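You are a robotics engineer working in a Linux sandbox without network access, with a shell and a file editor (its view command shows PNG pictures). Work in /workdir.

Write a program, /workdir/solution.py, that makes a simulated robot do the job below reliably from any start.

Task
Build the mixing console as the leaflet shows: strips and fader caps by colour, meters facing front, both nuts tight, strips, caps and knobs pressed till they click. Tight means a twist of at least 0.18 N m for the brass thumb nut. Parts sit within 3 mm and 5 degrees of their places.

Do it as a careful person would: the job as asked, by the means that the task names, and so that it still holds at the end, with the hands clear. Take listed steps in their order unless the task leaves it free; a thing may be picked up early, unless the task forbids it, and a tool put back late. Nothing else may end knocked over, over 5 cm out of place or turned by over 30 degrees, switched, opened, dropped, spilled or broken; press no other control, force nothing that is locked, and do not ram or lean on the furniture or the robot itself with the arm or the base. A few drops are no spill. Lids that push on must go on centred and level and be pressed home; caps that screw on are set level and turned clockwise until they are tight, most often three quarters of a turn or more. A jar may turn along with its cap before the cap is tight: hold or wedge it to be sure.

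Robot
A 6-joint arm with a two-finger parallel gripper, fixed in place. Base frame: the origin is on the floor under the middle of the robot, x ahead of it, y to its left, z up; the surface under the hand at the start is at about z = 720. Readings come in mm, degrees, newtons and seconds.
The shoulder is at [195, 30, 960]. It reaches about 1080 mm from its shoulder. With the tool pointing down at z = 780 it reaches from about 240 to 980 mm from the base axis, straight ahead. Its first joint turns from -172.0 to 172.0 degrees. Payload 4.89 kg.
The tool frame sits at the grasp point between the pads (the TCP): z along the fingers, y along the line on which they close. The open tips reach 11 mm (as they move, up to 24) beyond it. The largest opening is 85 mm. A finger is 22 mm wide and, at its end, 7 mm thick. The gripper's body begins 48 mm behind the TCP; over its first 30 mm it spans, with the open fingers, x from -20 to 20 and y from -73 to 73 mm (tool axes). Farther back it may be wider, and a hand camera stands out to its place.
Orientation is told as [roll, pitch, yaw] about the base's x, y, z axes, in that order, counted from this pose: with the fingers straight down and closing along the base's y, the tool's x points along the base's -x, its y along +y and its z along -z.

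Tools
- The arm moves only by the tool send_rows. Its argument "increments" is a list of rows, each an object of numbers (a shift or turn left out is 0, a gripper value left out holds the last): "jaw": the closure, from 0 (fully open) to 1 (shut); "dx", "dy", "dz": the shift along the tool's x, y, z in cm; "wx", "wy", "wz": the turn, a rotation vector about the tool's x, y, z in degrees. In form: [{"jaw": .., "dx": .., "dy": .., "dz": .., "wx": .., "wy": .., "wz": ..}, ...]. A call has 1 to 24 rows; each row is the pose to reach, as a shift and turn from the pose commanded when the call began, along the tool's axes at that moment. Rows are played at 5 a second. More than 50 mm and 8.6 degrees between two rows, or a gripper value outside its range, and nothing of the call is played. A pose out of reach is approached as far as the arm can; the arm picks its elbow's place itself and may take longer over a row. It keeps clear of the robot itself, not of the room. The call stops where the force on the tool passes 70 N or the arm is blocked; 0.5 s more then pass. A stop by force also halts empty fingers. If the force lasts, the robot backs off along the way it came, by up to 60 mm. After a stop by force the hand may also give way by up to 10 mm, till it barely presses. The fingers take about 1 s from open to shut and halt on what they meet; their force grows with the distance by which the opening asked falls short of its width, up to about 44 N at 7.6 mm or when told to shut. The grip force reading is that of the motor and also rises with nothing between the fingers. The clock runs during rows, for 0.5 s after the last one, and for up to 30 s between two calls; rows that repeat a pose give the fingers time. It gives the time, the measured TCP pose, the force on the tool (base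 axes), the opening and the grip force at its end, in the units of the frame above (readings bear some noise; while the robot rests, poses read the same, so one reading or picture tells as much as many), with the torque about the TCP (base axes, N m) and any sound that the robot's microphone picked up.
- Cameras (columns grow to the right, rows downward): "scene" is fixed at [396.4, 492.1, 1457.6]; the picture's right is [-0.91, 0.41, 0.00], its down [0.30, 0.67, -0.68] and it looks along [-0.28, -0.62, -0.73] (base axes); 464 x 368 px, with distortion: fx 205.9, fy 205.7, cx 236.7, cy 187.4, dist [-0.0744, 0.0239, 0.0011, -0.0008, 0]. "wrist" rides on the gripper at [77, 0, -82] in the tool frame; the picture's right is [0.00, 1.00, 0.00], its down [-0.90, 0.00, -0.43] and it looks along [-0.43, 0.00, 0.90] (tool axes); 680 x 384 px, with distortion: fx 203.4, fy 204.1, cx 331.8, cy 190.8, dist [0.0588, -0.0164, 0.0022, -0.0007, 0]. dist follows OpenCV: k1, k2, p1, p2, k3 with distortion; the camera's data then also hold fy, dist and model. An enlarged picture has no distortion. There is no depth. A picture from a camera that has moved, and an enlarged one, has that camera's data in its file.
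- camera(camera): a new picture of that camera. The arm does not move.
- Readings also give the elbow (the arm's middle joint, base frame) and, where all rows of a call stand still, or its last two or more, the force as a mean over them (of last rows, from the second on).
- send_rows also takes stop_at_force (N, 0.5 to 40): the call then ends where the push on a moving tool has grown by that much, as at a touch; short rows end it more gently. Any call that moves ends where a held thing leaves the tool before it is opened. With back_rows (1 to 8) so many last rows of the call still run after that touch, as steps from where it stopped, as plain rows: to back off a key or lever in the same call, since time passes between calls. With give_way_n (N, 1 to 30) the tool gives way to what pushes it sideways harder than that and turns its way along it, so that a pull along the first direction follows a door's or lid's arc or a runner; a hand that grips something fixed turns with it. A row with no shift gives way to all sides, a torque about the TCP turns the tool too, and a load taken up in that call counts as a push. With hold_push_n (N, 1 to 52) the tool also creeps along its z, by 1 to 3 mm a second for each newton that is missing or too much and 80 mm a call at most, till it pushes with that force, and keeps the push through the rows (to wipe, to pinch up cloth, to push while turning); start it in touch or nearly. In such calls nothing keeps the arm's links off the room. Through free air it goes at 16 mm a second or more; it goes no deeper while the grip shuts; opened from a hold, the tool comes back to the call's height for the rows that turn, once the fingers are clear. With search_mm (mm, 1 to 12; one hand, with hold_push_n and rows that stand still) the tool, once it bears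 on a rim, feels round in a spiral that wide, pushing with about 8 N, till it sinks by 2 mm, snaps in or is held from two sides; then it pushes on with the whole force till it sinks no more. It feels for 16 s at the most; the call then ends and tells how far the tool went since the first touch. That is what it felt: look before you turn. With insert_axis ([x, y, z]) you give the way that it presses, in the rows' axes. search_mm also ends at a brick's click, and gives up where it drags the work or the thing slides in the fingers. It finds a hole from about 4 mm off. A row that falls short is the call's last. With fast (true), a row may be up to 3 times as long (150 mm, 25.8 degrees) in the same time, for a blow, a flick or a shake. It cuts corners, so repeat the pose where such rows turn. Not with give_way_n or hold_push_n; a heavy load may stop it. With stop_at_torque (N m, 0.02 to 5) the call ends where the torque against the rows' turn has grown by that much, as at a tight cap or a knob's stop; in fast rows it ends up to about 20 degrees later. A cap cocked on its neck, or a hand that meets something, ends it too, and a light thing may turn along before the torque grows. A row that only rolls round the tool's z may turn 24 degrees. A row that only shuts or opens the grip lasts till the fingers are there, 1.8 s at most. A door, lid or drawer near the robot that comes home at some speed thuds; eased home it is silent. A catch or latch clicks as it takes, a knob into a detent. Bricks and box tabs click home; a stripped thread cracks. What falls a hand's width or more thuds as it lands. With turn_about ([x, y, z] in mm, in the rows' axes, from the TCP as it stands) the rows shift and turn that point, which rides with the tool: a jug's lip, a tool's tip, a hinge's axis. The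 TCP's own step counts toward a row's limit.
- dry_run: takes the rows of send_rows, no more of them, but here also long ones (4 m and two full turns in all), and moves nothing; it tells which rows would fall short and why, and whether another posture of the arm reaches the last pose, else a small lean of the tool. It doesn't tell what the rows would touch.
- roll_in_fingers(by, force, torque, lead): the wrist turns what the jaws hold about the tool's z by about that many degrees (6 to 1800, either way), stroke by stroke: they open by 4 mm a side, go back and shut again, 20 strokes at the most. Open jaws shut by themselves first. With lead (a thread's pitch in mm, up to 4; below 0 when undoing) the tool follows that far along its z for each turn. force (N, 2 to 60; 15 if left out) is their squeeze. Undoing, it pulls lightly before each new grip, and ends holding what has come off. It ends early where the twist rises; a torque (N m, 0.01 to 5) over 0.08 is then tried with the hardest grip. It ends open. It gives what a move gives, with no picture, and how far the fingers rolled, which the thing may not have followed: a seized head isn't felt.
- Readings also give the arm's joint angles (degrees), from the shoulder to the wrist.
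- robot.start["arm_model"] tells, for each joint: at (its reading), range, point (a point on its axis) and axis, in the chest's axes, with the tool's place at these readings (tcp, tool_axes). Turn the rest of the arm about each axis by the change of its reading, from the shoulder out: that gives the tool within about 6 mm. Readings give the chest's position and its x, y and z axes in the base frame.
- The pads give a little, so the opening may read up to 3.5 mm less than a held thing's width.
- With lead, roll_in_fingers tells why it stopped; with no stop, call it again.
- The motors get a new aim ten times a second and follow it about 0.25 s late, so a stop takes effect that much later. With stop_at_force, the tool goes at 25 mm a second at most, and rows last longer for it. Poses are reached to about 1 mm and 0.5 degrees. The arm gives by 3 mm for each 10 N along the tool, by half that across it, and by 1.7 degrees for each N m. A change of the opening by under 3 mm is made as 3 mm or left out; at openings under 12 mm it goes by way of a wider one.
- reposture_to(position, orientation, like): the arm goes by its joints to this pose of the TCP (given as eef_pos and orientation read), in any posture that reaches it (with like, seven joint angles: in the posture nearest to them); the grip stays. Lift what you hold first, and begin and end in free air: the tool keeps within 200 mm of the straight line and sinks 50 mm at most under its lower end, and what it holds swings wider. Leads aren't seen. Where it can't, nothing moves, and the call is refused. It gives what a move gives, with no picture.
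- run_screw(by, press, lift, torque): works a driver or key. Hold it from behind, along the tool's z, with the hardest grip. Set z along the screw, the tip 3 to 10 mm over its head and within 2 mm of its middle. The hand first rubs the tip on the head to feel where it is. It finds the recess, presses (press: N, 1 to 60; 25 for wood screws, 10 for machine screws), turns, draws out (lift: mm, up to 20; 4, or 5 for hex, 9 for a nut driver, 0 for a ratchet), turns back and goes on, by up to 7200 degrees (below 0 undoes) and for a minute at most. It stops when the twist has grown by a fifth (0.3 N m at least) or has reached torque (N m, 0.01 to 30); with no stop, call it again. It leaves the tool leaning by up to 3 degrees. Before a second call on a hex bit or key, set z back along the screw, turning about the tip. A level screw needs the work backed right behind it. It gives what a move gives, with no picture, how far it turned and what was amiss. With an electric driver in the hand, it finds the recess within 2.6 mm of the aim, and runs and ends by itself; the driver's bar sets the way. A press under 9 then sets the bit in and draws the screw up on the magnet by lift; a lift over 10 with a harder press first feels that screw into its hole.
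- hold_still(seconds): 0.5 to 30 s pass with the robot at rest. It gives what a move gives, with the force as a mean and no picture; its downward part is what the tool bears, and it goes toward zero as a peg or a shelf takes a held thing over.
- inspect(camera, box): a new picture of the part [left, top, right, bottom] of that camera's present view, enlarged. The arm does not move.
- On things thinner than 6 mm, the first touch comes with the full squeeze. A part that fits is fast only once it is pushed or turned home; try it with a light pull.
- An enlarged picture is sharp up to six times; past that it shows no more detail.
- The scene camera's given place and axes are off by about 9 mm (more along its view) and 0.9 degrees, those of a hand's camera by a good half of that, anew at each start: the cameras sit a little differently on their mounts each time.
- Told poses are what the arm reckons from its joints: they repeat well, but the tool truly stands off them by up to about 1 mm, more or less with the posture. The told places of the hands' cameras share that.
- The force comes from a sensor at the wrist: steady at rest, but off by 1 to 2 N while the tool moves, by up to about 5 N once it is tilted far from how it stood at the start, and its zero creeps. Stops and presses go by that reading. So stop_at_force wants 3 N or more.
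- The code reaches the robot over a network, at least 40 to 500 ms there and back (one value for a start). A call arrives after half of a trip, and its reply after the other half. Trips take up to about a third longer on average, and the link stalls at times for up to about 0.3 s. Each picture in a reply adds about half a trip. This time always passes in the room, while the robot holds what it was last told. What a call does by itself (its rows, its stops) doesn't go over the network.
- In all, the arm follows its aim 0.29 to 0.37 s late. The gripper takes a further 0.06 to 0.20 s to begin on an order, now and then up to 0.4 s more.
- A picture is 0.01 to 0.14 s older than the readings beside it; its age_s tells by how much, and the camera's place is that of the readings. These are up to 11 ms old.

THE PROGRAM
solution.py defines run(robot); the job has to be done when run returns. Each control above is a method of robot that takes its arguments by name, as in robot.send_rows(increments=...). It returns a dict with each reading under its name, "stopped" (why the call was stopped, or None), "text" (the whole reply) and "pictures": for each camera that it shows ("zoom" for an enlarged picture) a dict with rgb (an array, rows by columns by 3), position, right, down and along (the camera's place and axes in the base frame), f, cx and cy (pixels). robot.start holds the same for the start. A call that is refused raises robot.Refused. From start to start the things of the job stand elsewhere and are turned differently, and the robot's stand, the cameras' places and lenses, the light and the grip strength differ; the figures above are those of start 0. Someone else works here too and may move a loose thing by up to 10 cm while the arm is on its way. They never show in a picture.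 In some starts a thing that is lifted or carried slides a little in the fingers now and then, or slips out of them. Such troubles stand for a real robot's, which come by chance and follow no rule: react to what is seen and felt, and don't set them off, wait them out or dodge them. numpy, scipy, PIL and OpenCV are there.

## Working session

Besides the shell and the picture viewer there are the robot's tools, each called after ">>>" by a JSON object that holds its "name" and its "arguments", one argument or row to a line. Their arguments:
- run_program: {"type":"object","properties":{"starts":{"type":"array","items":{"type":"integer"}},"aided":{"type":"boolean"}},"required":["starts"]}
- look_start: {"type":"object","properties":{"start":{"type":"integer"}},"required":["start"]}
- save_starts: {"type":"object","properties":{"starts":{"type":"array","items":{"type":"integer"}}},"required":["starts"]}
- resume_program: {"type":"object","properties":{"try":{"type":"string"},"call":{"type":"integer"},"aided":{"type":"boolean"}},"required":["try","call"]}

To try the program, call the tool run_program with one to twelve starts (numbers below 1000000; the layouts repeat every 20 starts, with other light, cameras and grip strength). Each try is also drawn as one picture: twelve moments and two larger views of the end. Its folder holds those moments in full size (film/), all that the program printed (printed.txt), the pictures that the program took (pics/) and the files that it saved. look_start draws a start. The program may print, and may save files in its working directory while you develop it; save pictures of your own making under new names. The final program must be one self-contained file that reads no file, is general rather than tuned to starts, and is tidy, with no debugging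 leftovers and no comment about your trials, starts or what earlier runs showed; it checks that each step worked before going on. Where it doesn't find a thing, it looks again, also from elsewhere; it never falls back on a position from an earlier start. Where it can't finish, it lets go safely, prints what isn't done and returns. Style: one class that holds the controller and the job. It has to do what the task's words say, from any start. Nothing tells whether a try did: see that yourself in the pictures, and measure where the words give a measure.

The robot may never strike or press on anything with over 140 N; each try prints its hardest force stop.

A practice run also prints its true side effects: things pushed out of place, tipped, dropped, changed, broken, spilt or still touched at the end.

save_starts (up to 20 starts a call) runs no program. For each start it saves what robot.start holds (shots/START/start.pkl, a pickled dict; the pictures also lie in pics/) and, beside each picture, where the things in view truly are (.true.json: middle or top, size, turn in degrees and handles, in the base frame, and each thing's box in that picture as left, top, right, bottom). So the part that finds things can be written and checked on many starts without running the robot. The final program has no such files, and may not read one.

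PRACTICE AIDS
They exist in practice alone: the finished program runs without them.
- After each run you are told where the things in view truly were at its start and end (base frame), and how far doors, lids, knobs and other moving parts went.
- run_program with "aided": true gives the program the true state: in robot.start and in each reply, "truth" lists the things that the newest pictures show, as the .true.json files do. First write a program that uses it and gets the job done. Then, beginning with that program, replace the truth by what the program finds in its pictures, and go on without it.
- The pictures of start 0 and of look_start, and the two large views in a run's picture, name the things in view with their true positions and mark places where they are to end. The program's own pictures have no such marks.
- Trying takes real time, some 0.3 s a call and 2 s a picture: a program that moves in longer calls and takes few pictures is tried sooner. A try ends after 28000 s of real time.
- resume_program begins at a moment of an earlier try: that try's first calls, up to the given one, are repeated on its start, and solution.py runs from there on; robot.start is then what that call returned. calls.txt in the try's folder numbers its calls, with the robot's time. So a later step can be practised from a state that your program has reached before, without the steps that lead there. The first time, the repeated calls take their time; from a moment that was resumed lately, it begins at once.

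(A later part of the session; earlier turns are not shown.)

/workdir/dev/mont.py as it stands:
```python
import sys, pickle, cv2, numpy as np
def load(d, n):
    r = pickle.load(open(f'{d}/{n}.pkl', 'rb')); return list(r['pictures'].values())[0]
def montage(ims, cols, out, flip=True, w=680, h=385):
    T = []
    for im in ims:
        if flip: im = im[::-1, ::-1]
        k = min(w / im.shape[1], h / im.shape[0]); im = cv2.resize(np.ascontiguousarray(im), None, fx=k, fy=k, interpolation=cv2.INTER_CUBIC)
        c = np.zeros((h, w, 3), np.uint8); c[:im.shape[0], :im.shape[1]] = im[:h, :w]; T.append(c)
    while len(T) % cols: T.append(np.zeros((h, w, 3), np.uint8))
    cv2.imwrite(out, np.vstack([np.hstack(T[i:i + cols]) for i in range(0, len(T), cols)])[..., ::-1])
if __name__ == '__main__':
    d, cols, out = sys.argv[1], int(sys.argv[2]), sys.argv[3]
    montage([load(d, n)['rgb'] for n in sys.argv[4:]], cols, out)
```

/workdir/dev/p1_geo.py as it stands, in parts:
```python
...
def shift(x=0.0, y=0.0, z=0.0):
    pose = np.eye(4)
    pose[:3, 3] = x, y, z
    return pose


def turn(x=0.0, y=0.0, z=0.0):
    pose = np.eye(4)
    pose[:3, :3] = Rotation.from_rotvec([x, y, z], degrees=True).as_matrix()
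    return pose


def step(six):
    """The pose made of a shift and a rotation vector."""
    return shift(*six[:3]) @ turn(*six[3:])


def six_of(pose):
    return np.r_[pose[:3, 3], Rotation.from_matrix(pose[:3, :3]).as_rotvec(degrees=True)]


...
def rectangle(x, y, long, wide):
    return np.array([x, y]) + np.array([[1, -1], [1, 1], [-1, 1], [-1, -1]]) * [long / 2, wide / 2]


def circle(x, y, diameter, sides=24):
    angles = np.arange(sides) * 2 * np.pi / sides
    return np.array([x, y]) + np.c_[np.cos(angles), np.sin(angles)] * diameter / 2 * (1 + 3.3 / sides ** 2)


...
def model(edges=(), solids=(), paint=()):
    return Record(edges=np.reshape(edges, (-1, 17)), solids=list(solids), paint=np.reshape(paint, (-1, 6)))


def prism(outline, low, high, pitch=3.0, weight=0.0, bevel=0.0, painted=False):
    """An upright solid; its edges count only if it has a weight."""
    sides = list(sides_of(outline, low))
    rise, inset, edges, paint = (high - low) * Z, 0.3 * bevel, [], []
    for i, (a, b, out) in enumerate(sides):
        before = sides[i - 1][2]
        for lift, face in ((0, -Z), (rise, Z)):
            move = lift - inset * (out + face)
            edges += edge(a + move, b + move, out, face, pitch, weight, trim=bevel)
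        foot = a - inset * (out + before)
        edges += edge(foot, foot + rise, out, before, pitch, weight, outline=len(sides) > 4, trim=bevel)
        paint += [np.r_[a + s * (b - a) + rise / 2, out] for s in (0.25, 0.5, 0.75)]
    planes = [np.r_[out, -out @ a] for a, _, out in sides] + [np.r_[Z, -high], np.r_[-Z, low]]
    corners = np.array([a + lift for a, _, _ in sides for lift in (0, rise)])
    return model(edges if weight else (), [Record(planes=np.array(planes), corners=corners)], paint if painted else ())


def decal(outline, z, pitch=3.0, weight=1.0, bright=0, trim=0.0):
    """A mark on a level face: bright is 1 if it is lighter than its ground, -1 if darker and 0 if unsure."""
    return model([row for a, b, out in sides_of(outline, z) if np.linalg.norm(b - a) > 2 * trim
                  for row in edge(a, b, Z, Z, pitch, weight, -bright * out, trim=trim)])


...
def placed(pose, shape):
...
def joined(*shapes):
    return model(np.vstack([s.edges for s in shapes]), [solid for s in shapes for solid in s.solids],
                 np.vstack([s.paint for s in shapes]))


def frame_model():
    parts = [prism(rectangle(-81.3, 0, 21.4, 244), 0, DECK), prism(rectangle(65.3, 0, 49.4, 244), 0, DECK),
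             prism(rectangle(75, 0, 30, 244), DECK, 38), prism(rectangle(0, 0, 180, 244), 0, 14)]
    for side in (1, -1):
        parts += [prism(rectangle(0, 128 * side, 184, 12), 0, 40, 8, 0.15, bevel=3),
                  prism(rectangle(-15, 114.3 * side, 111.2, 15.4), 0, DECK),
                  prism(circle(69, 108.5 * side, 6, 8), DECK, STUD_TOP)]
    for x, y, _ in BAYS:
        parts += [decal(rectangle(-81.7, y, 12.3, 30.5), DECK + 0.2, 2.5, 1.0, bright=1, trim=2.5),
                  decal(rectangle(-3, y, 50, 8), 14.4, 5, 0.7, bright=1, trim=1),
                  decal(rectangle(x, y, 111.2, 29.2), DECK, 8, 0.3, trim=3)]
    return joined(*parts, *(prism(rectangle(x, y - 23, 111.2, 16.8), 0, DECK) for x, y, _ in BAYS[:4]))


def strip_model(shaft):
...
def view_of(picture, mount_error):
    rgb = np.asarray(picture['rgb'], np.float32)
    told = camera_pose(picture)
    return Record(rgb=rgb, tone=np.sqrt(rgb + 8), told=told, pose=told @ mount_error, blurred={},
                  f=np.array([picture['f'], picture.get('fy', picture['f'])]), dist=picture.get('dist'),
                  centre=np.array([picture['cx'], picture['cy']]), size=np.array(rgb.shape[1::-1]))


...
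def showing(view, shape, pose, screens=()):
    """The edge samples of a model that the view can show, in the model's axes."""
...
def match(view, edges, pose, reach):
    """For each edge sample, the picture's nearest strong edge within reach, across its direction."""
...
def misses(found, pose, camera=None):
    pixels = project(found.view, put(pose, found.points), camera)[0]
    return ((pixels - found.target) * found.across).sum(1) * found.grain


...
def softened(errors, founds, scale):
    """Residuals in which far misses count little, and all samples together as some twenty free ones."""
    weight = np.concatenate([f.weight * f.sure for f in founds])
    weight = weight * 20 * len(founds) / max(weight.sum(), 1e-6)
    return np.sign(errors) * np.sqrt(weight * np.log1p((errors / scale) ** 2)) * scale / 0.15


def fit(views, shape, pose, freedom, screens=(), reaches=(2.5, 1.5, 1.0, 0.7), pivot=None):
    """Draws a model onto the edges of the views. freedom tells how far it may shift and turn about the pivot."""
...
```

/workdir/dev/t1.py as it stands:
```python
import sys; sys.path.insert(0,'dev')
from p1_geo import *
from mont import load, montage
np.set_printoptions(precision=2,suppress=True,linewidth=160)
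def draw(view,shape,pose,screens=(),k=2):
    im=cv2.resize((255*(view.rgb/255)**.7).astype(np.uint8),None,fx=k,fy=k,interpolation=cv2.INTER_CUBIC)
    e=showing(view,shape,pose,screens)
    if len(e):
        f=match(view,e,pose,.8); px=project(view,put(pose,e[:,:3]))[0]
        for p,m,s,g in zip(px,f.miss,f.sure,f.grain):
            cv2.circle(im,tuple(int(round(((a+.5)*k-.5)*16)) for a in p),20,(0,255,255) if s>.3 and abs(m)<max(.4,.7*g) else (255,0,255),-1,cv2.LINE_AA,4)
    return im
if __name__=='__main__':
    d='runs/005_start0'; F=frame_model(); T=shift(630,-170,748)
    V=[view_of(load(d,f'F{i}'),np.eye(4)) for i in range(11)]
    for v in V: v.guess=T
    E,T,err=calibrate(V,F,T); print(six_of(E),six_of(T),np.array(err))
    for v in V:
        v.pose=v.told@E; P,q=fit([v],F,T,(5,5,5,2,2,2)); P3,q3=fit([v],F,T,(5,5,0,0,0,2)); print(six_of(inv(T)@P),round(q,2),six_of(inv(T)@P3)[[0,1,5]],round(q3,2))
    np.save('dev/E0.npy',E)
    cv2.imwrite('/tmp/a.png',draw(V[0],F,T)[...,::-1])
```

View /tmp/a.png

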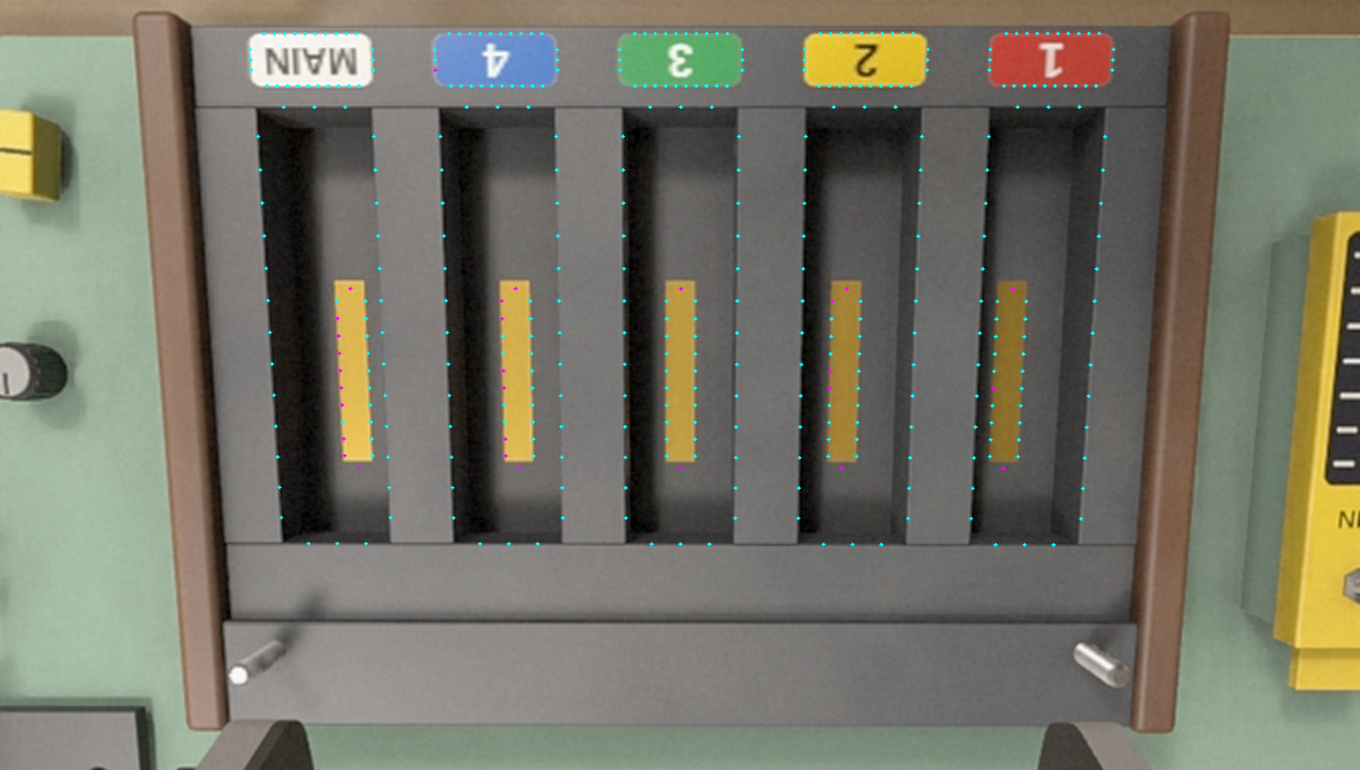

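```bash
cd /workdir; python3 - <<'E'
import re
s=open('dev/p1_geo.py').read()
s=s.replace("""    planes = [np.r_[out, -out @ a] for a, _, out in sides] + [np.r_[Z, -high], np.r_[-Z, low]]
    corners = np.array([a + lift for a, _, _ in sides for lift in (0, rise)])
    return model(edges if weight else (), [Record(planes=np.array(planes), corners=corners)], paint if painted else ())""",
"""    planes = np.array([np.r_[out, -out @ a] for a, _, out in sides] + [np.r_[Z, -high], np.r_[-Z, low]])
    solid = Record(planes=planes + [0, 0, 0, inset], corners=np.array([a + up for a, _, _ in sides for up in (0, rise)]))
    return model(edges if weight else (), [solid], paint if painted else ())""")
s=s.replace("rectangle(-3, y, 50, 8), 14.4","rectangle(-5, y, 50, 8), 14.4")
open('dev/p1_geo.py','w').write(s)
E
cat > dev/t2.py <<'E'
import sys; sys.path.insert(0,'dev')
from t1 import *
E=np.load('dev/E0.npy')
def V(d,n): return view_of(load(d,n),E)
def sheet(ims,cols,out,k=1):
    montage([cv2.resize(i,None,fx=k/2,fy=k/2,interpolation=cv2.INTER_AREA) for i in ims],cols,out,w=int(680*k),h=int(385*k))
if __name__=='__main__':
    d='runs/005_start0'
    ims=[]
    for n in ('S0','S1','S2','S3'):
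        v=V(d,n); S=strip_model(1); T=shift(642,15,748.4)
        P,q=fit([v],S,T,(5,5,0,0,0,3)); print(n,six_of(P),round(q,2)); ims.append(draw(v,S,P))
    sheet(ims,2,'/tmp/a.png',1.4)
E
python3 dev/t2.py; cat runs/005_start0/solution.py | sed -n '/^def run/,$p'
```

```text
S0 [642.44  15.13 748.4    0.     0.     0.14] 0.88
S1 [642.85  14.8  748.4    0.     0.     0.  ] 0.68
S2 [642.   15.  748.4   0.    0.    0. ] 0.0
S3 [642.21  14.8  748.4    0.     0.     0.24] 0.84
def run(robot):
    b = Base(robot)
    b.go([600, -170, 1000], [0, 0, 0])
    def look(P, yaw, tilt, dist, half, name):
        """camera looks at P from dist; tilt = tool pitch about its own y"""
        R = rot([0, tilt, yaw])
        v = R @ np.array([-0.30, 0, 0.954])
        c = np.array(P) - v * dist
        p = c - R @ [77, 0, -82]
        assert p[2] > 835, p
        b.go(p, [0, tilt, yaw], hold=2); b.show(name)
        b.zoom(P, half, name)
    F = [630, -170, 775]
    for i, (yaw, tilt, d) in enumerate([(0, 17, 260), (0, 0, 260), (0, -20, 260), (45, 0, 260), (90, 0, 260), (90, 17, 260), (135, 10, 260), (-45, 0, 260), (-90, 0, 260), (-90, -20, 260), (0, 10, 380)]):
        look(F, yaw, tilt, d, 190, f'F{i}')
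    S = [643, 115, 778]
    for i, (yaw, tilt, d) in enumerate([(0, 17, 220), (0, -25, 220), (90, 0, 220), (-90, 0, 220)]):
        look(S, yaw, tilt, d, 140, f'S{i}')
    S = [637, 215, 770]
    for i, (yaw, tilt, d) in enumerate([(-90, -40, 220), (-90, 17, 200)]):
        look(S, yaw, tilt, d, 80, f'G{i}')
    b.go([640, -200, 950], [0, 0, 0])
    S = [747, -458, 765]
    for i, (yaw, tilt, d) in enumerate([(0, 17, 240), (0, -25, 240), (-70, 0, 240)]):
        look(S, yaw, tilt, d, 140, f'B{i}')
    S = [625, -440, 755]
    for i, (yaw, tilt, d) in enumerate([(0, 17, 220), (0, -30, 220), (-90, 0, 220)]):
        look(S, yaw, tilt, d, 130, f'P{i}')
    b.go([600, -440, 900], [0, 0, 0])
    for j in (0, 0.5, 0.7, 0.85, 1):
        b.go([600, -440, 900], jaw=j, hold=6); b.show()
        b.save(f'J{int(j*100)}', robot.inspect(camera='wrist', box=[212, 195, 452, 330]))
```

View /tmp/a.png

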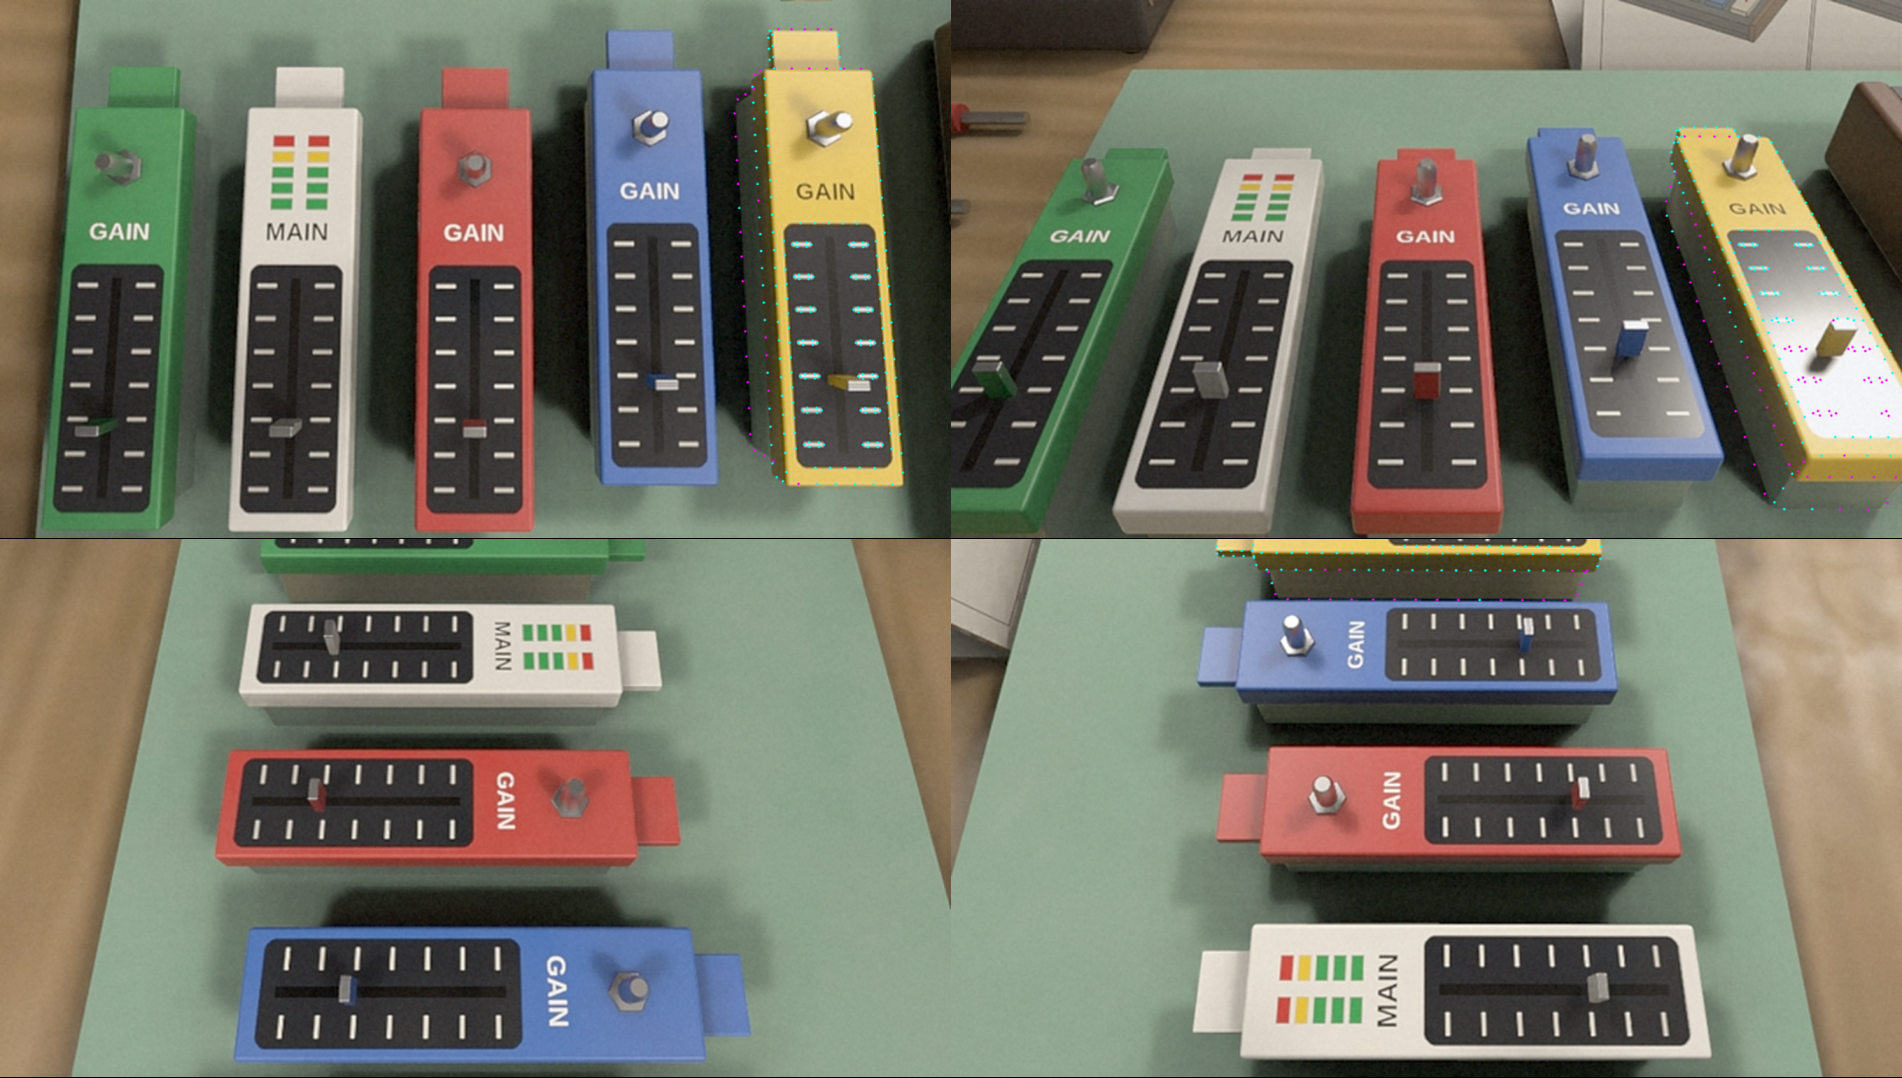

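```bash
cd /workdir; cat > dev/adj.py <<'E'
import sys; sys.path.insert(0,'dev')
from t2 import *
def adjust(build, P, obs, rounds=(1.5,1.0,0.8), fixed=(), posefree=(0,1,5), viewfree=0.15):
    """obs: list of (pose0, [views], screens); build(P)->shape"""
    names=[k for k in P if k not in fixed]; P=dict(P); poses=[o[0] for o in obs]
    for reach in rounds:
        S=build(P); S.edges=np.c_[S.edges,np.arange(len(S.edges))]
        D=[]
        for k in names:
            Q=dict(P); Q[k]+=1e-4; D.append((build(Q).edges[:,:3]-S.edges[:,:3])/1e-4)
        D=np.array(D); Fs=[]
        for i,(o,T) in enumerate(zip(obs,poses)):
            for v in o[1]:
                e=showing(v,S,T,o[2])
                if len(e)>7: Fs.append((i,match(v,e,T,reach),e[:,17].astype(int)))
        n=len(names); m=len(posefree)
        def pose_i(x,i):
            six=np.zeros(6); six[list(posefree)]=x[n+m*i:n+m*i+m]; return poses[i]@step(six)
        def res(x):
            dp=np.tensordot(x[:n],D,1); out=[]
            for j,(i,f,idx) in enumerate(Fs):
                g=Record(**vars(f)); g.points=f.points+dp[idx]
                o=x[n+m*len(obs)+3*j:][:3]
                out.append(misses(g,shift(*o)@pose_i(x,i)))
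            return np.r_[softened(np.concatenate(out),[f for _,f,_ in Fs],reach/4),x[:n]/2,x[n:n+m*len(obs)]/3,x[n+m*len(obs):]/viewfree]
        r=least_squares(res,np.zeros(n+m*len(obs)+3*len(Fs)),max_nfev=10); x=r.x
        sd=np.sqrt(np.diag(np.linalg.inv(r.jac.T@r.jac)))
        poses=[pose_i(x,i) for i in range(len(obs))]
        for k,dx in zip(names,x): P[k]+=dx
    print({k:f'{P[k]:.2f}±{s:.2f}' for k,s in zip(names,sd)})
    for T in poses: print(six_of(T))
    return P,poses
E
cat > dev/t3.py <<'E'
import sys; sys.path.insert(0,'dev')
from adj import *
d='runs/005_start0'
def strip(P):
    p=Record(**P)
    parts = [prism(rectangle(0, 0, p.hl, p.hw), p.hz0, p.hz1, 5, 0.5, bevel=0.8, painted=True),
             prism(rectangle(0, 0, p.bl, p.bw), 0, 21, 8, 0.2), prism(rectangle(p.tx, 0, 14, p.tw), p.tz0, p.tz1, 4, 0.4),
             prism(rectangle(p.blx, 0, p.bll, p.blw), 31, p.blz,1.5,1), decal(rectangle(p.px, 0, p.pl, p.pw), p.pz, 4, 1.0, trim=3),
             prism(circle(p.sx, 0, p.sd, 12), 34, p.sz,1.5,1)]
    parts += [decal(rectangle(p.kx - p.kp * k, y*p.ky, p.kl, p.kw), p.pz, 2.5, 0.7, bright=1) for k in range(7) for y in (-1, 1)]
    return joined(*parts)
P=dict(hl=116,hw=32,hz0=21,hz1=31,bl=110,bw=28,tx=65,tw=20,tz0=21,tz1=24,blx=-30,bll=2.5,blw=6,blz=42,px=-20.5,pl=66,pw=26,pz=31.1,sx=40,sd=6,sz=44,kx=6.5,kp=9,ky=7.95,kl=1.2,kw=5.3)
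Vs=[V(d,n) for n in ('S0','S1','S2','S3','G0','G1')]
Ts=[shift(630+a,-170+b,748.5) for a,b in ((12,185),(12,235),(0,285),(0,385),(0,335))]
S=strip_model(1)
obs=[(T,Vs,[s for U in Ts if U is not T for s in placed(U,S).solids]) for T in Ts[:4]]
P,poses=adjust(strip,P,obs)
sheet([draw(v,strip(P),poses[i],obs[i][2]) for v,i in zip(Vs,(2,2,2,2,3,3))],2,'/tmp/a.png',1.4)
E
python3 dev/t3.py
```

```text
{'hl': '115.77±0.13', 'hw': '32.05±0.06', 'hz0': '20.54±0.14', 'hz1': '31.13±0.09', 'bl': '108.51±0.55', 'bw': '27.10±0.26', 'tx': '65.01±0.14', 'tw': '19.80±0.17', 'tz0': '20.41±0.26', 'tz1': '24.00±0.17', 'blx': '-29.93±0.07', 'bll': '2.53±0.07', 'blw': '5.76±0.10', 'blz': '42.02±0.12', 'px': '-20.04±0.07', 'pl': '65.89±0.09', 'pw': '25.93±0.05', 'pz': '31.30±0.08', 'sx': '40.05±0.08', 'sd': '5.75±0.07', 'sz': '43.28±0.17', 'kx': '7.08±0.07', 'kp': '9.00±0.01', 'ky': '8.04±0.03', 'kl': '1.28±0.04', 'kw': '5.46±0.06'}
[642.    15.06 748.5    0.     0.     0.11]
[641.86  65.04 748.5    0.     0.     0.16]
[629.74 115.   748.5    0.     0.     0.14]
[629.88 215.   748.5    0.     0.     0.16]
```

View /tmp/a.png

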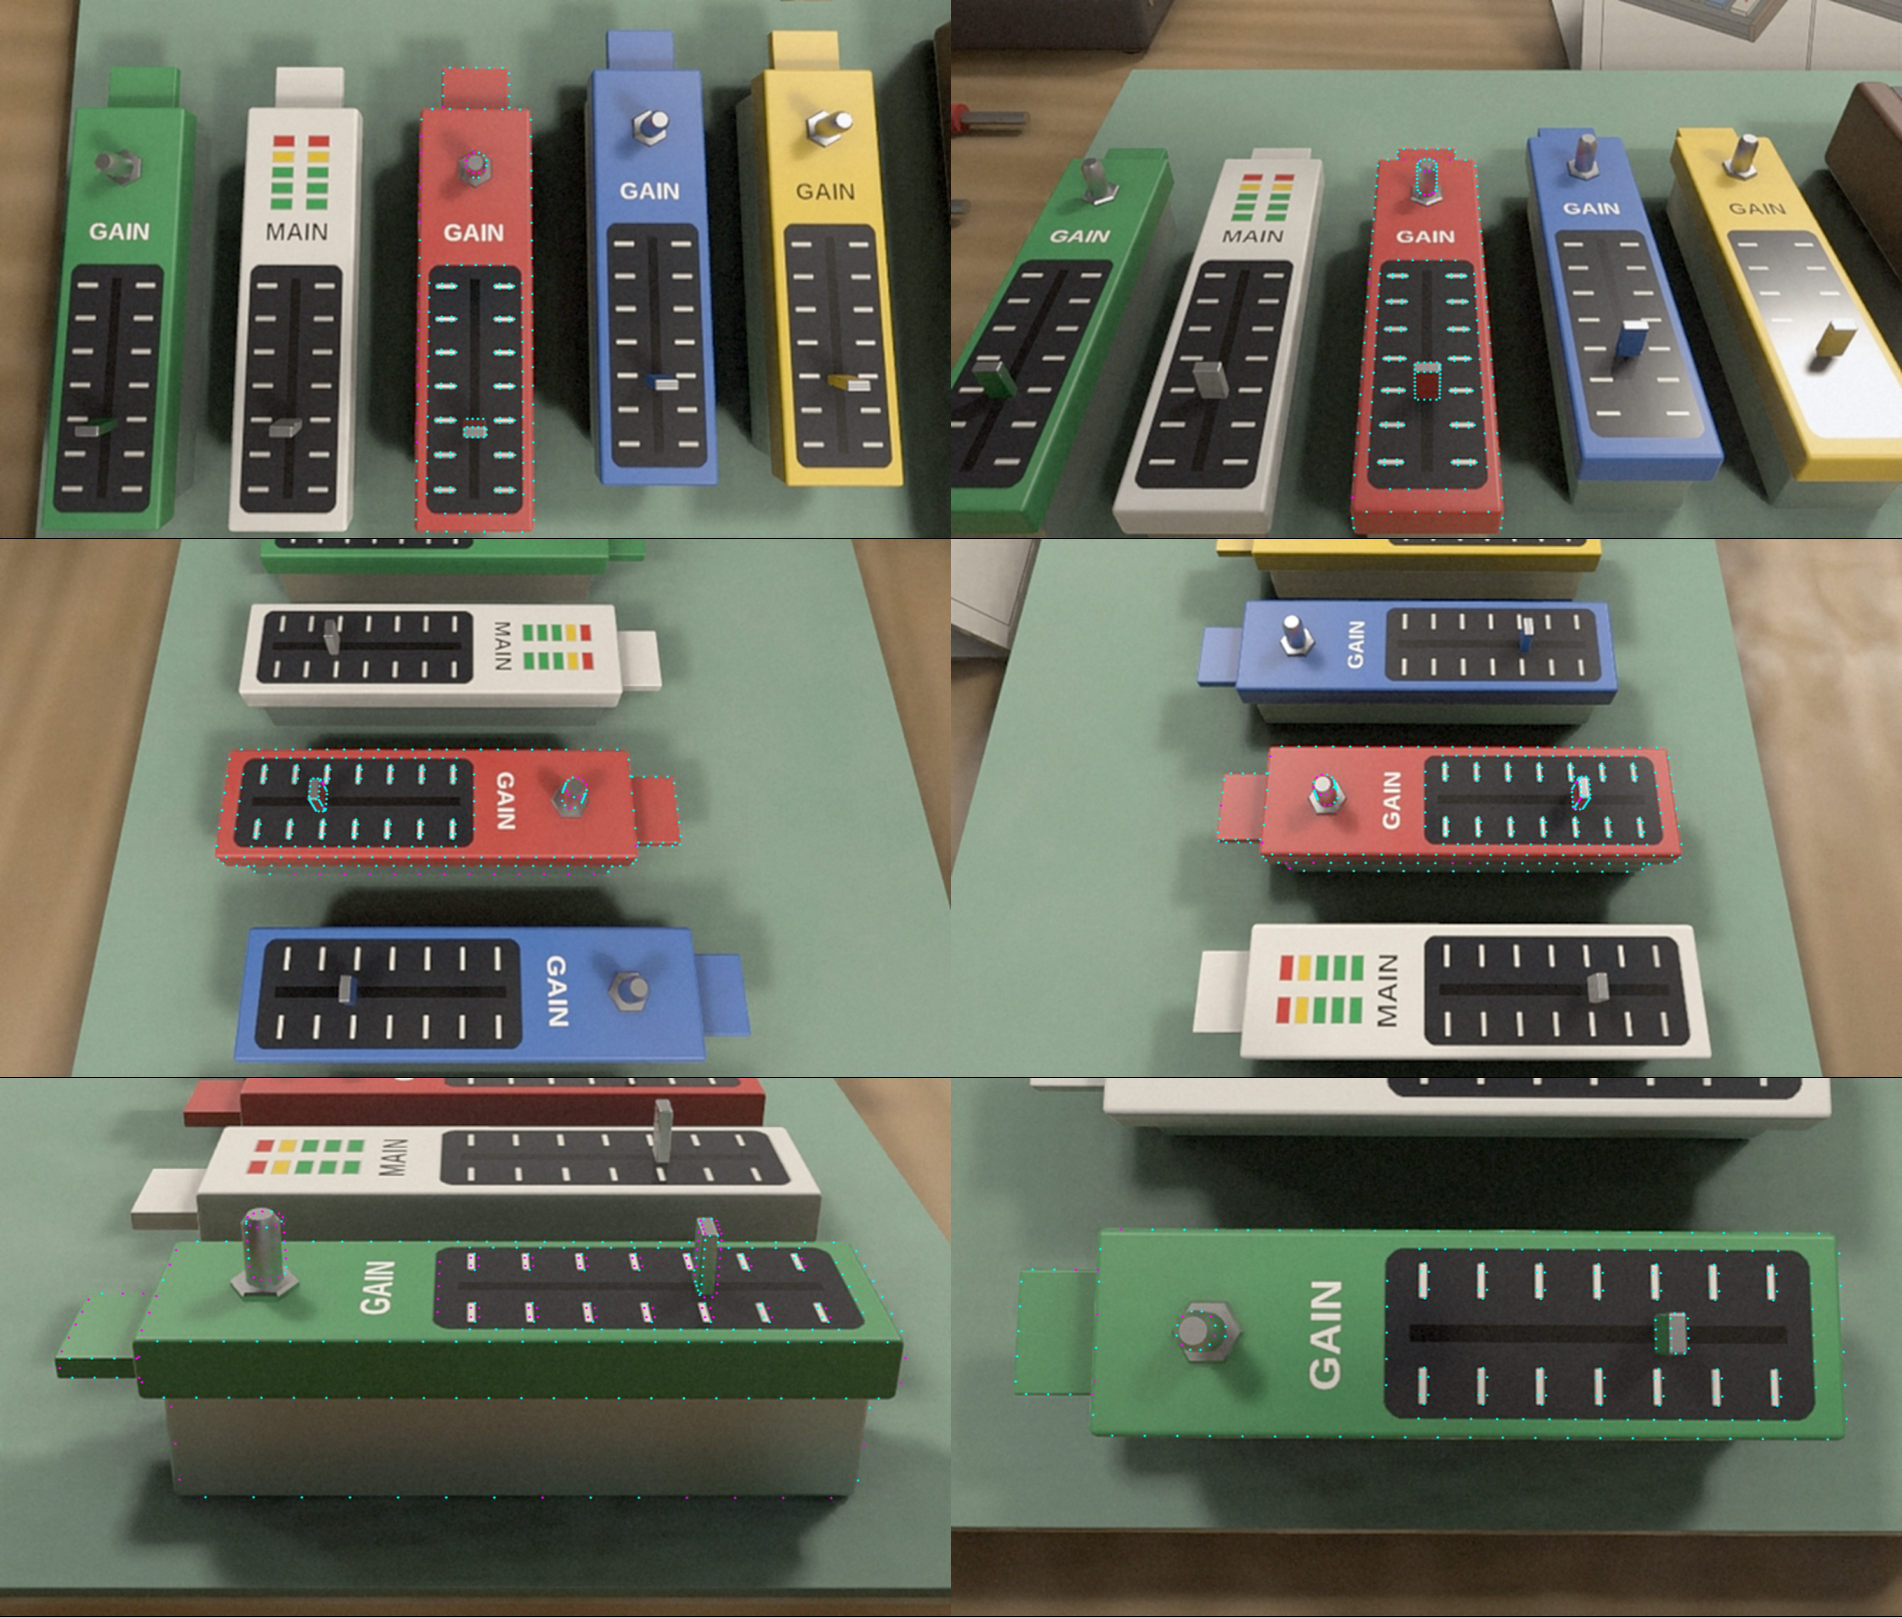

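```bash
cd /workdir; cat > dev/t4.py <<'E'
import sys; sys.path.insert(0,'dev')
from adj import *
d='runs/005_start0'
def frame(P):
    p=Record(**P)
    parts = [prism(rectangle(-81.3, 0, 21.4, 244), 0, DECK), prism(rectangle(65.3, 0, 49.4, 244), 0, DECK),
             prism(rectangle(p.rx, 0, p.rl, 244), DECK, p.rz, 8, .3), prism(rectangle(0, 0, 180, 244), 0, 14)]
    for side in (1, -1):
        parts += [prism(rectangle(p.cx, p.cy * side, p.cl, p.cw), 0, p.cz, 8, 0.3, bevel=3),
                  prism(rectangle(-15, 114.3 * side, 111.2, 15.4), 0, DECK),
                  prism(circle(p.sx, p.sy * side, p.sd, 12), 38, p.sz, 1.5, 1)]
    for x, y, _ in BAYS:
        parts += [decal(rectangle(p.lx, y, p.ll, p.lw), p.lz, 2.5, 1.0, bright=1, trim=2.5),
                  decal(rectangle(p.gx, y, p.gl, p.gw), p.gz, 5, 0.7, bright=1, trim=1),
                  decal(rectangle(p.bx, y, p.bl, p.bw), DECK, 8, 0.5, trim=3)]
    return joined(*parts, *(prism(rectangle(x, y - 23, 111.2, 16.8), 0, DECK) for x, y, _ in BAYS[:4]))
P=dict(rx=75,rl=30,rz=38,cx=0,cy=128,cl=184,cw=12,cz=40,sx=69,sy=108.5,sd=6,sz=59,lx=-81.7,ll=12.3,lw=30.5,lz=34.2,gx=-5,gl=50,gw=8,gz=14.4,bx=-15,bl=111.2,bw=29.2)
Vs=[V(d,f'F{i}') for i in range(11)]
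obs=[(shift(630,-170,748.5),Vs,[])]
P,poses=adjust(frame,P,obs,rounds=(3,2,1.2,.8),posefree=(0,1,2,5),fixed=('bx',))
sheet([draw(Vs[i],frame(P),poses[0]) for i in (0,2,3,4)],2,'/tmp/a.png',1.4)
def bridge(P):
    p=Record(**P)
    holes = [decal(circle(p.ox, y*p.oy, p.od, 12), p.pz, 3, 1.0) for y in (-1, 1)]
    flat = joined(*(joined(decal(rectangle(p.dz, y*p.dy, p.dh, p.dw), 0, 5, 0.6, bright=1, trim=3)) for y in (-1, 1)))
    return joined(prism(rectangle(0, 0, p.pl, p.pw), 0, p.pz, 6, 1.0), *holes, placed(shift(p.hx-p.hl/2-.2) @ turn(y=-90), flat),
                  prism(rectangle(p.hx, 0, p.hl, p.hw), 5, p.hz, 6, 0.6, bevel=1.5))
P=dict(ox=3,oy=108.5,od=8,pz=5,pl=38,pw=242,hx=2,hl=30,hw=130,hz=42,dz=21.5,dy=31,dh=25,dw=57)
Vs=[V(d,n) for n in ('B0','B1','B2','P0','P1','P2')]
obs=[(shift(747,-458,748.5),Vs,[])]
P,poses=adjust(bridge,P,obs,rounds=(3,2,1.2,.8))
sheet([draw(Vs[i],bridge(P),poses[0]) for i in (0,1,2,4)],2,'/tmp/b.png',1.4)
E
python3 dev/t4.py
```

```text
{'rx': '75.70±0.12', 'rl': '28.60±0.14', 'rz': '38.03±0.21', 'cx': '0.10±0.28', 'cy': '127.89±0.18', 'cl': '184.17±0.54', 'cw': '12.52±0.14', 'cz': '40.19±0.30', 'sx': '69.43±0.12', 'sy': '107.70±0.09', 'sd': '4.80±0.09', 'sz': '59.39±0.24', 'lx': '-81.60±0.07', 'll': '12.43±0.04', 'lw': '30.44±0.09', 'lz': '34.46±0.12', 'gx': '-4.98±0.10', 'gl': '50.32±0.17', 'gw': '8.33±0.05', 'gz': '14.74±0.12', 'bl': '111.41±0.12', 'bw': '29.09±0.06'}
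[ 629.98 -170.01  748.43    0.      0.      0.12]Traceback (most recent call last):
  File "/workdir/dev/t4.py", line 31, in <module>
    P,poses=adjust(bridge,P,obs,rounds=(3,2,1.2,.8))
            ~~~~~~^^^^^^^^^^^^^^^^^^^^^^^^^^^^^^^^^^
  File "/workdir/dev/adj.py", line 10, in adjust
    Q=dict(P); Q[k]+=1e-4; D.append((build(Q).edges[:,:3]-S.edges[:,:3])/1e-4)
                                     ~~~~~~~~~~~~~~~~~~~~^~~~~~~~~~~~~~
ValueError: operands could not be broadcast together with shapes (396,3) (392,3) 
```

View /tmp/a.png

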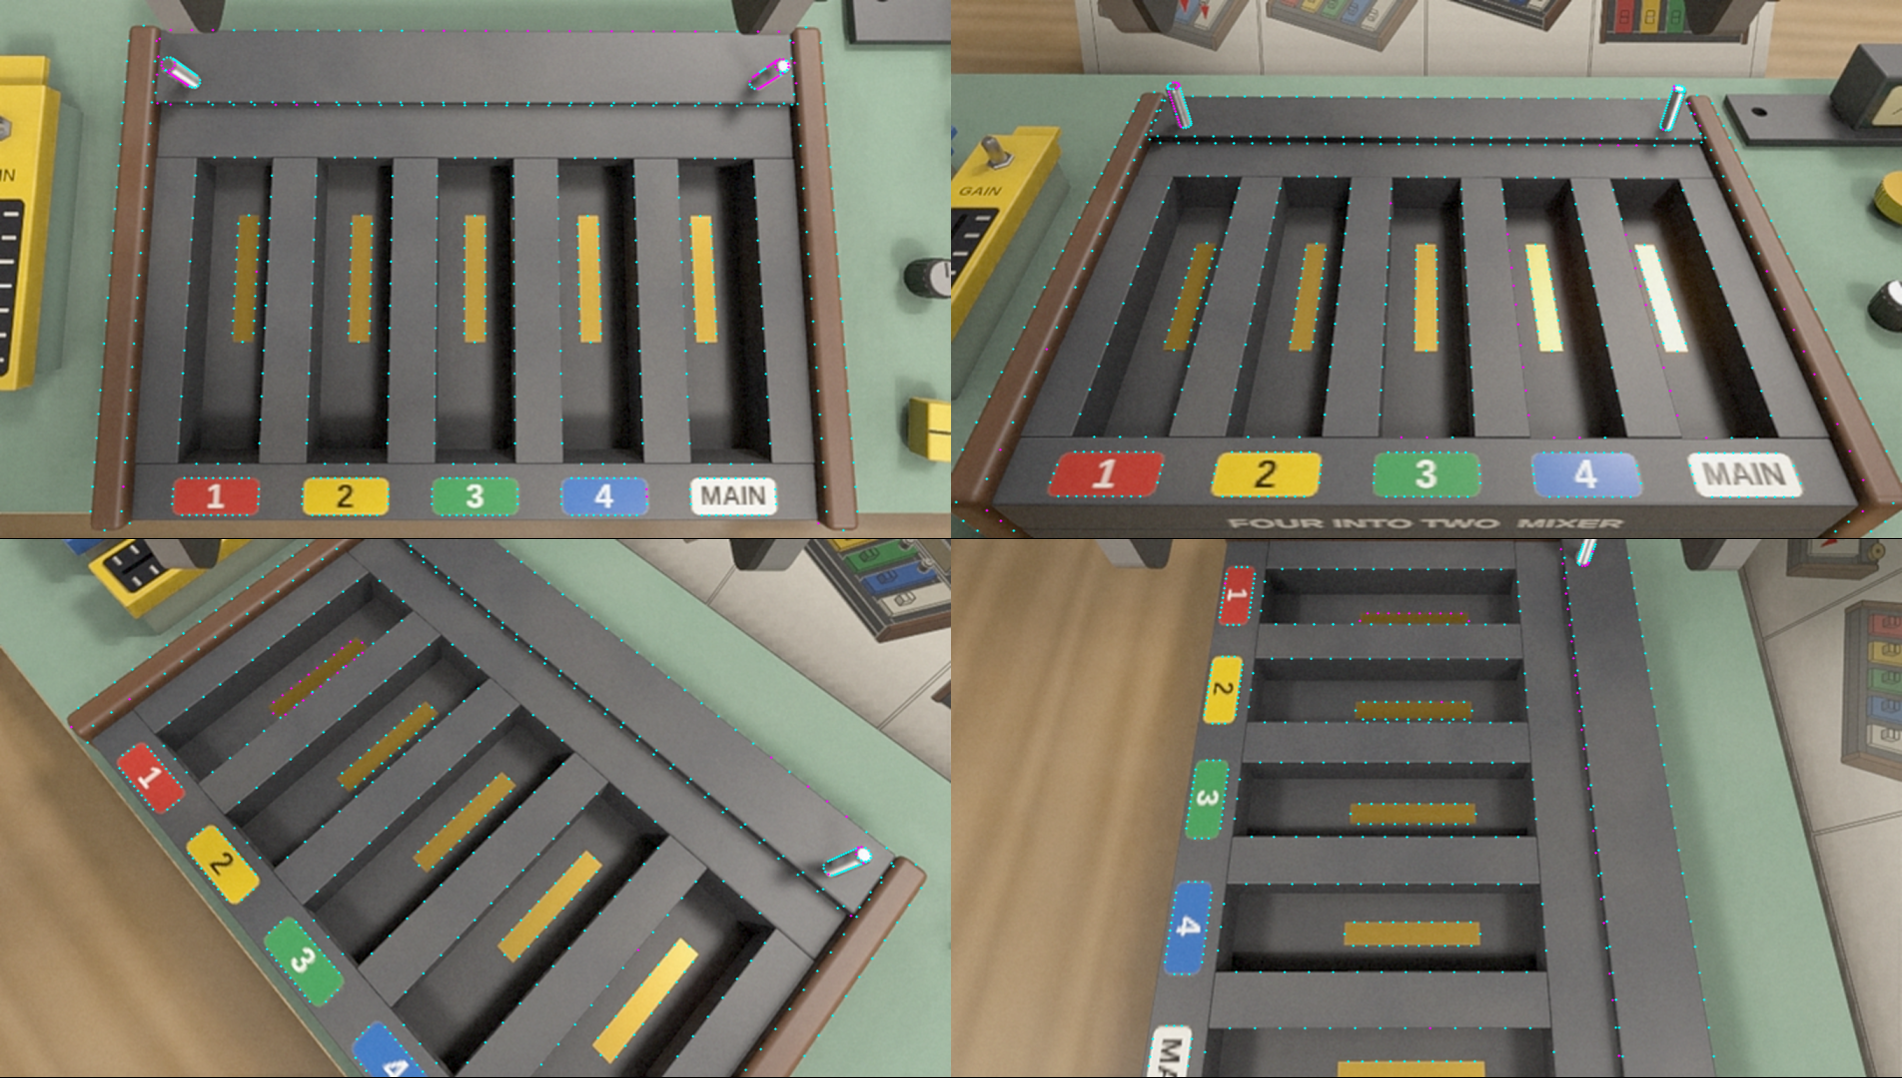

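View /tmp/b.png

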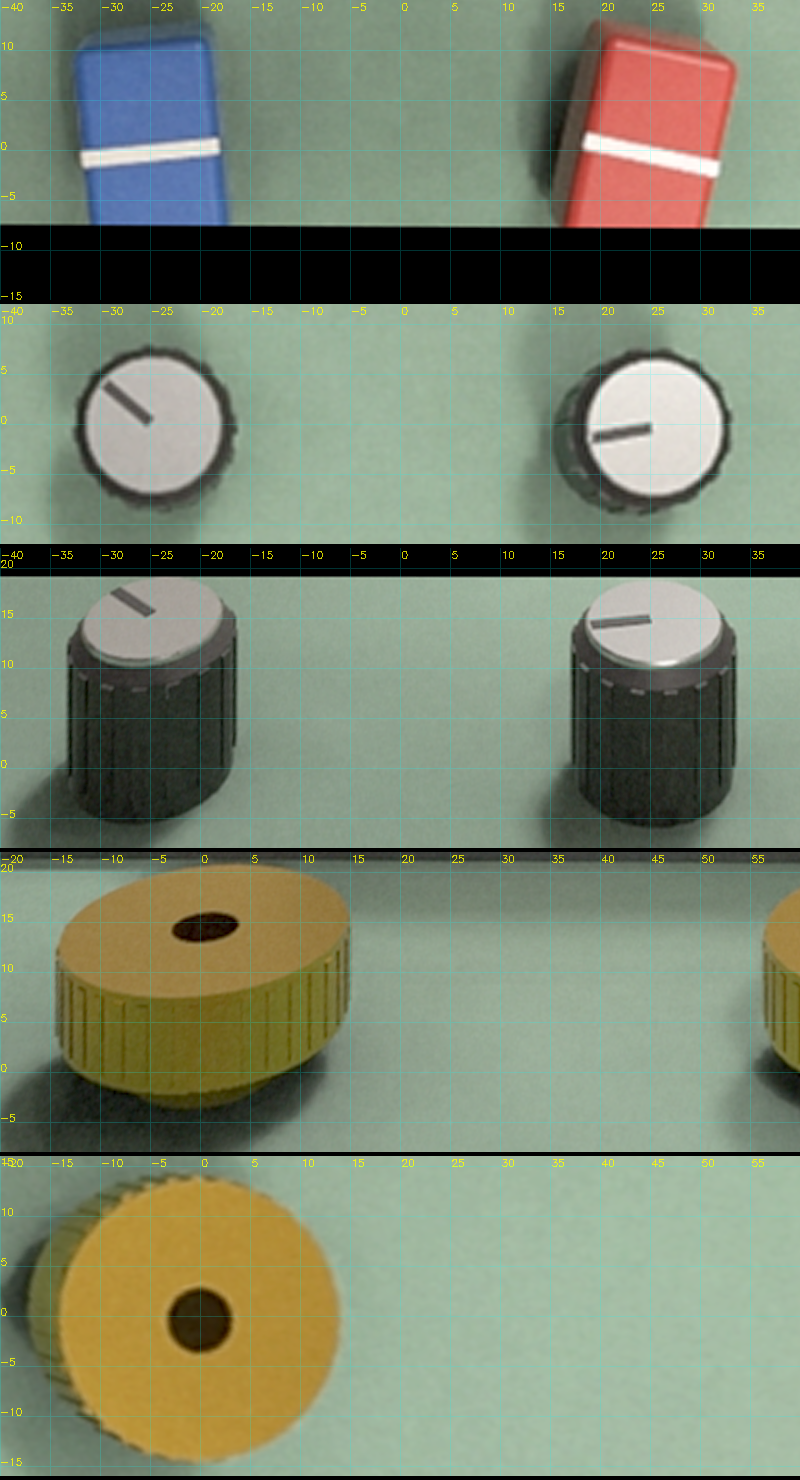

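```bash
cd /workdir; grep -h truth runs/008_start0/printed.txt runs/009_start0/printed.txt runs/010_start0/printed.txt runs/011_start0/printed.txt | head -40; sed -i 's/^P=dict(ox=3,oy=108.5,od=8,pz=5,pl=38,pw=242,hx=2,hl=30,hw=130,hz=42,dz=21.5,dy=31,dh=25,dw=57)/P=dict(ox=3,oy=108.5,od=8,pz=5,pl=38,pw=242,hx=2,hl=30.1,hw=130,hz=42,dz=21.5,dy=31,dh=25,dw=57)/' dev/t4.py; sed -i '/^P,poses=adjust(frame/d; /^sheet(\[draw(Vs\[i\],frame/d' dev/t4.py; python3 dev/t4.py
```

```text
   truth [([622.0, -78.0, 784.0], -90.0, 0, [762.0, 806.0])]
   truth [([622.0, -124.0, 785.0], -90.0, 0, [763.0, 807.0])]
   truth [([622.0, -170.0, 785.0], -90.0, 0, [763.0, 807.0])]
   truth [([622.0, -216.0, 785.0], -90.0, 0, [763.0, 807.0])]
   truth [([623.0, -262.0, 784.0], -90.0, 0, [763.0, 805.0])]
   truth [([697.0, -170.0, 807.0], -90.0, 0, [786.0, 828.0])]
   truth [([753.0, -459.0, 755.0], -152.0, 0, [748.0, 762.0]), ([682.0, -465.0, 755.0], -90.0, 0, [748.0, 762.0])]
   truth [([753.0, -459.0, 755.0], -152.0, 0, [748.0, 762.0]), ([682.0, -465.0, 755.0], -90.0, 0, [748.0, 762.0])]
   truth [([753.0, -459.0, 755.0], -152.0, 0, [748.0, 762.0]), ([682.0, -465.0, 755.0], -90.0, 0, [748.0, 762.0])]
   truth [([753.0, -459.0, 755.0], -152.0, 0, [748.0, 762.0]), ([682.0, -465.0, 755.0], -90.0, 0, [748.0, 762.0])]
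   truth [([622.0, -78.0, 784.0], -90.0, 0, [762.0, 806.0]), ([690.0, -148.0, 802.0], -71.0, 85, [779.0, 826.0]), ([623.0, -170.0, 785.0], -90.0, 0, [763.0, 807.0]), ([622.0, -216.0, 784.0], -90.0, 0, [762.0, 806.0]), ([622.0, -262.0, 783.0], -90.0, 0, [762.0, 804.0])]
   truth [([695.0, -177.0, 836.0], -90.0, 15, [785.0, 886.0])]
   truth [([700.0, -278.0, 813.0], -90.0, 0, [806.0, 820.0]), ([682.0, -465.0, 755.0], -90.0, 0, [748.0, 762.0])]
   truth [([727.0, -322.0, 762.0], -92.0, 90, [743.0, 781.0]), ([682.0, -465.0, 755.0], -90.0, 0, [748.0, 762.0])]
   truth []
   truth []
   truth []
   truth [([697.0, -171.0, 807.0], -90.0, 0, [786.0, 828.0])]
   truth [([701.0, -278.0, 814.0], -90.0, 1, [807.0, 821.0])]
   truth [([699.0, -278.0, 805.0], -90.0, 0, [798.0, 812.0])]
   truth [([699.0, -278.0, 805.0], 3.0, 0, [798.0, 812.0])]
   truth [([699.0, -278.0, 803.0], 1.0, 0, [796.0, 810.0])]
   truth [([699.0, -278.0, 800.0], 157.0, 0, [793.0, 807.0])]
   truth [([700.0, -278.0, 799.0], -119.0, 0, [792.0, 806.0])]
   truth []
   truth [([622.0, -78.0, 784.0], -90.0, 0, [762.0, 806.0]), ([623.0, -124.0, 785.0], -89.0, 1, [762.0, 809.0]), ([623.0, -170.0, 785.0], -89.0, 1, [762.0, 809.0]), ([623.0, -216.0, 785.0], -90.0, 1, [762.0, 809.0]), ([623.0, -262.0, 784.0], -89.0, 1, [762.0, 807.0])]
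   truth [([585.0, -78.0, 802.0], -90.0, 0, [795.0, 808.0])]
   truth [([585.0, -78.0, 802.0], -90.0, 0, [795.0, 808.0])]
   truth [([585.0, -78.0, 802.0], -90.0, 0, [795.0, 808.0])]
   truth [([585.0, -78.0, 802.0], -90.0, 0, [795.0, 808.0])]
   truth [([655.0, -124.0, 805.0], -90.0, 0, [797.0, 812.0])]
   truth [([656.0, -124.0, 804.0], -90.0, 0, [797.0, 812.0])]
   truth [([655.0, -125.0, 803.0], -90.0, 1, [796.0, 811.0])]
   truth [([656.0, -125.0, 803.0], -90.0, 1, [796.0, 811.0])]
{'ox': '3.09±0.12', 'oy': '108.28±0.11', 'od': '8.05±0.15', 'pz': '5.32±0.08', 'pl': '38.09±0.10', 'pw': '242.57±0.19', 'hx': '1.07±0.09', 'hl': '30.06±0.11', 'hw': '132.21±0.24', 'hz': '41.31±0.15', 'dz': '23.50±0.11', 'dy': '30.78±0.09', 'dh': '24.57±0.14', 'dw': '56.93±0.18'}
[ 747.43 -458.11  748.5     0.      0.      0.2 ]
```

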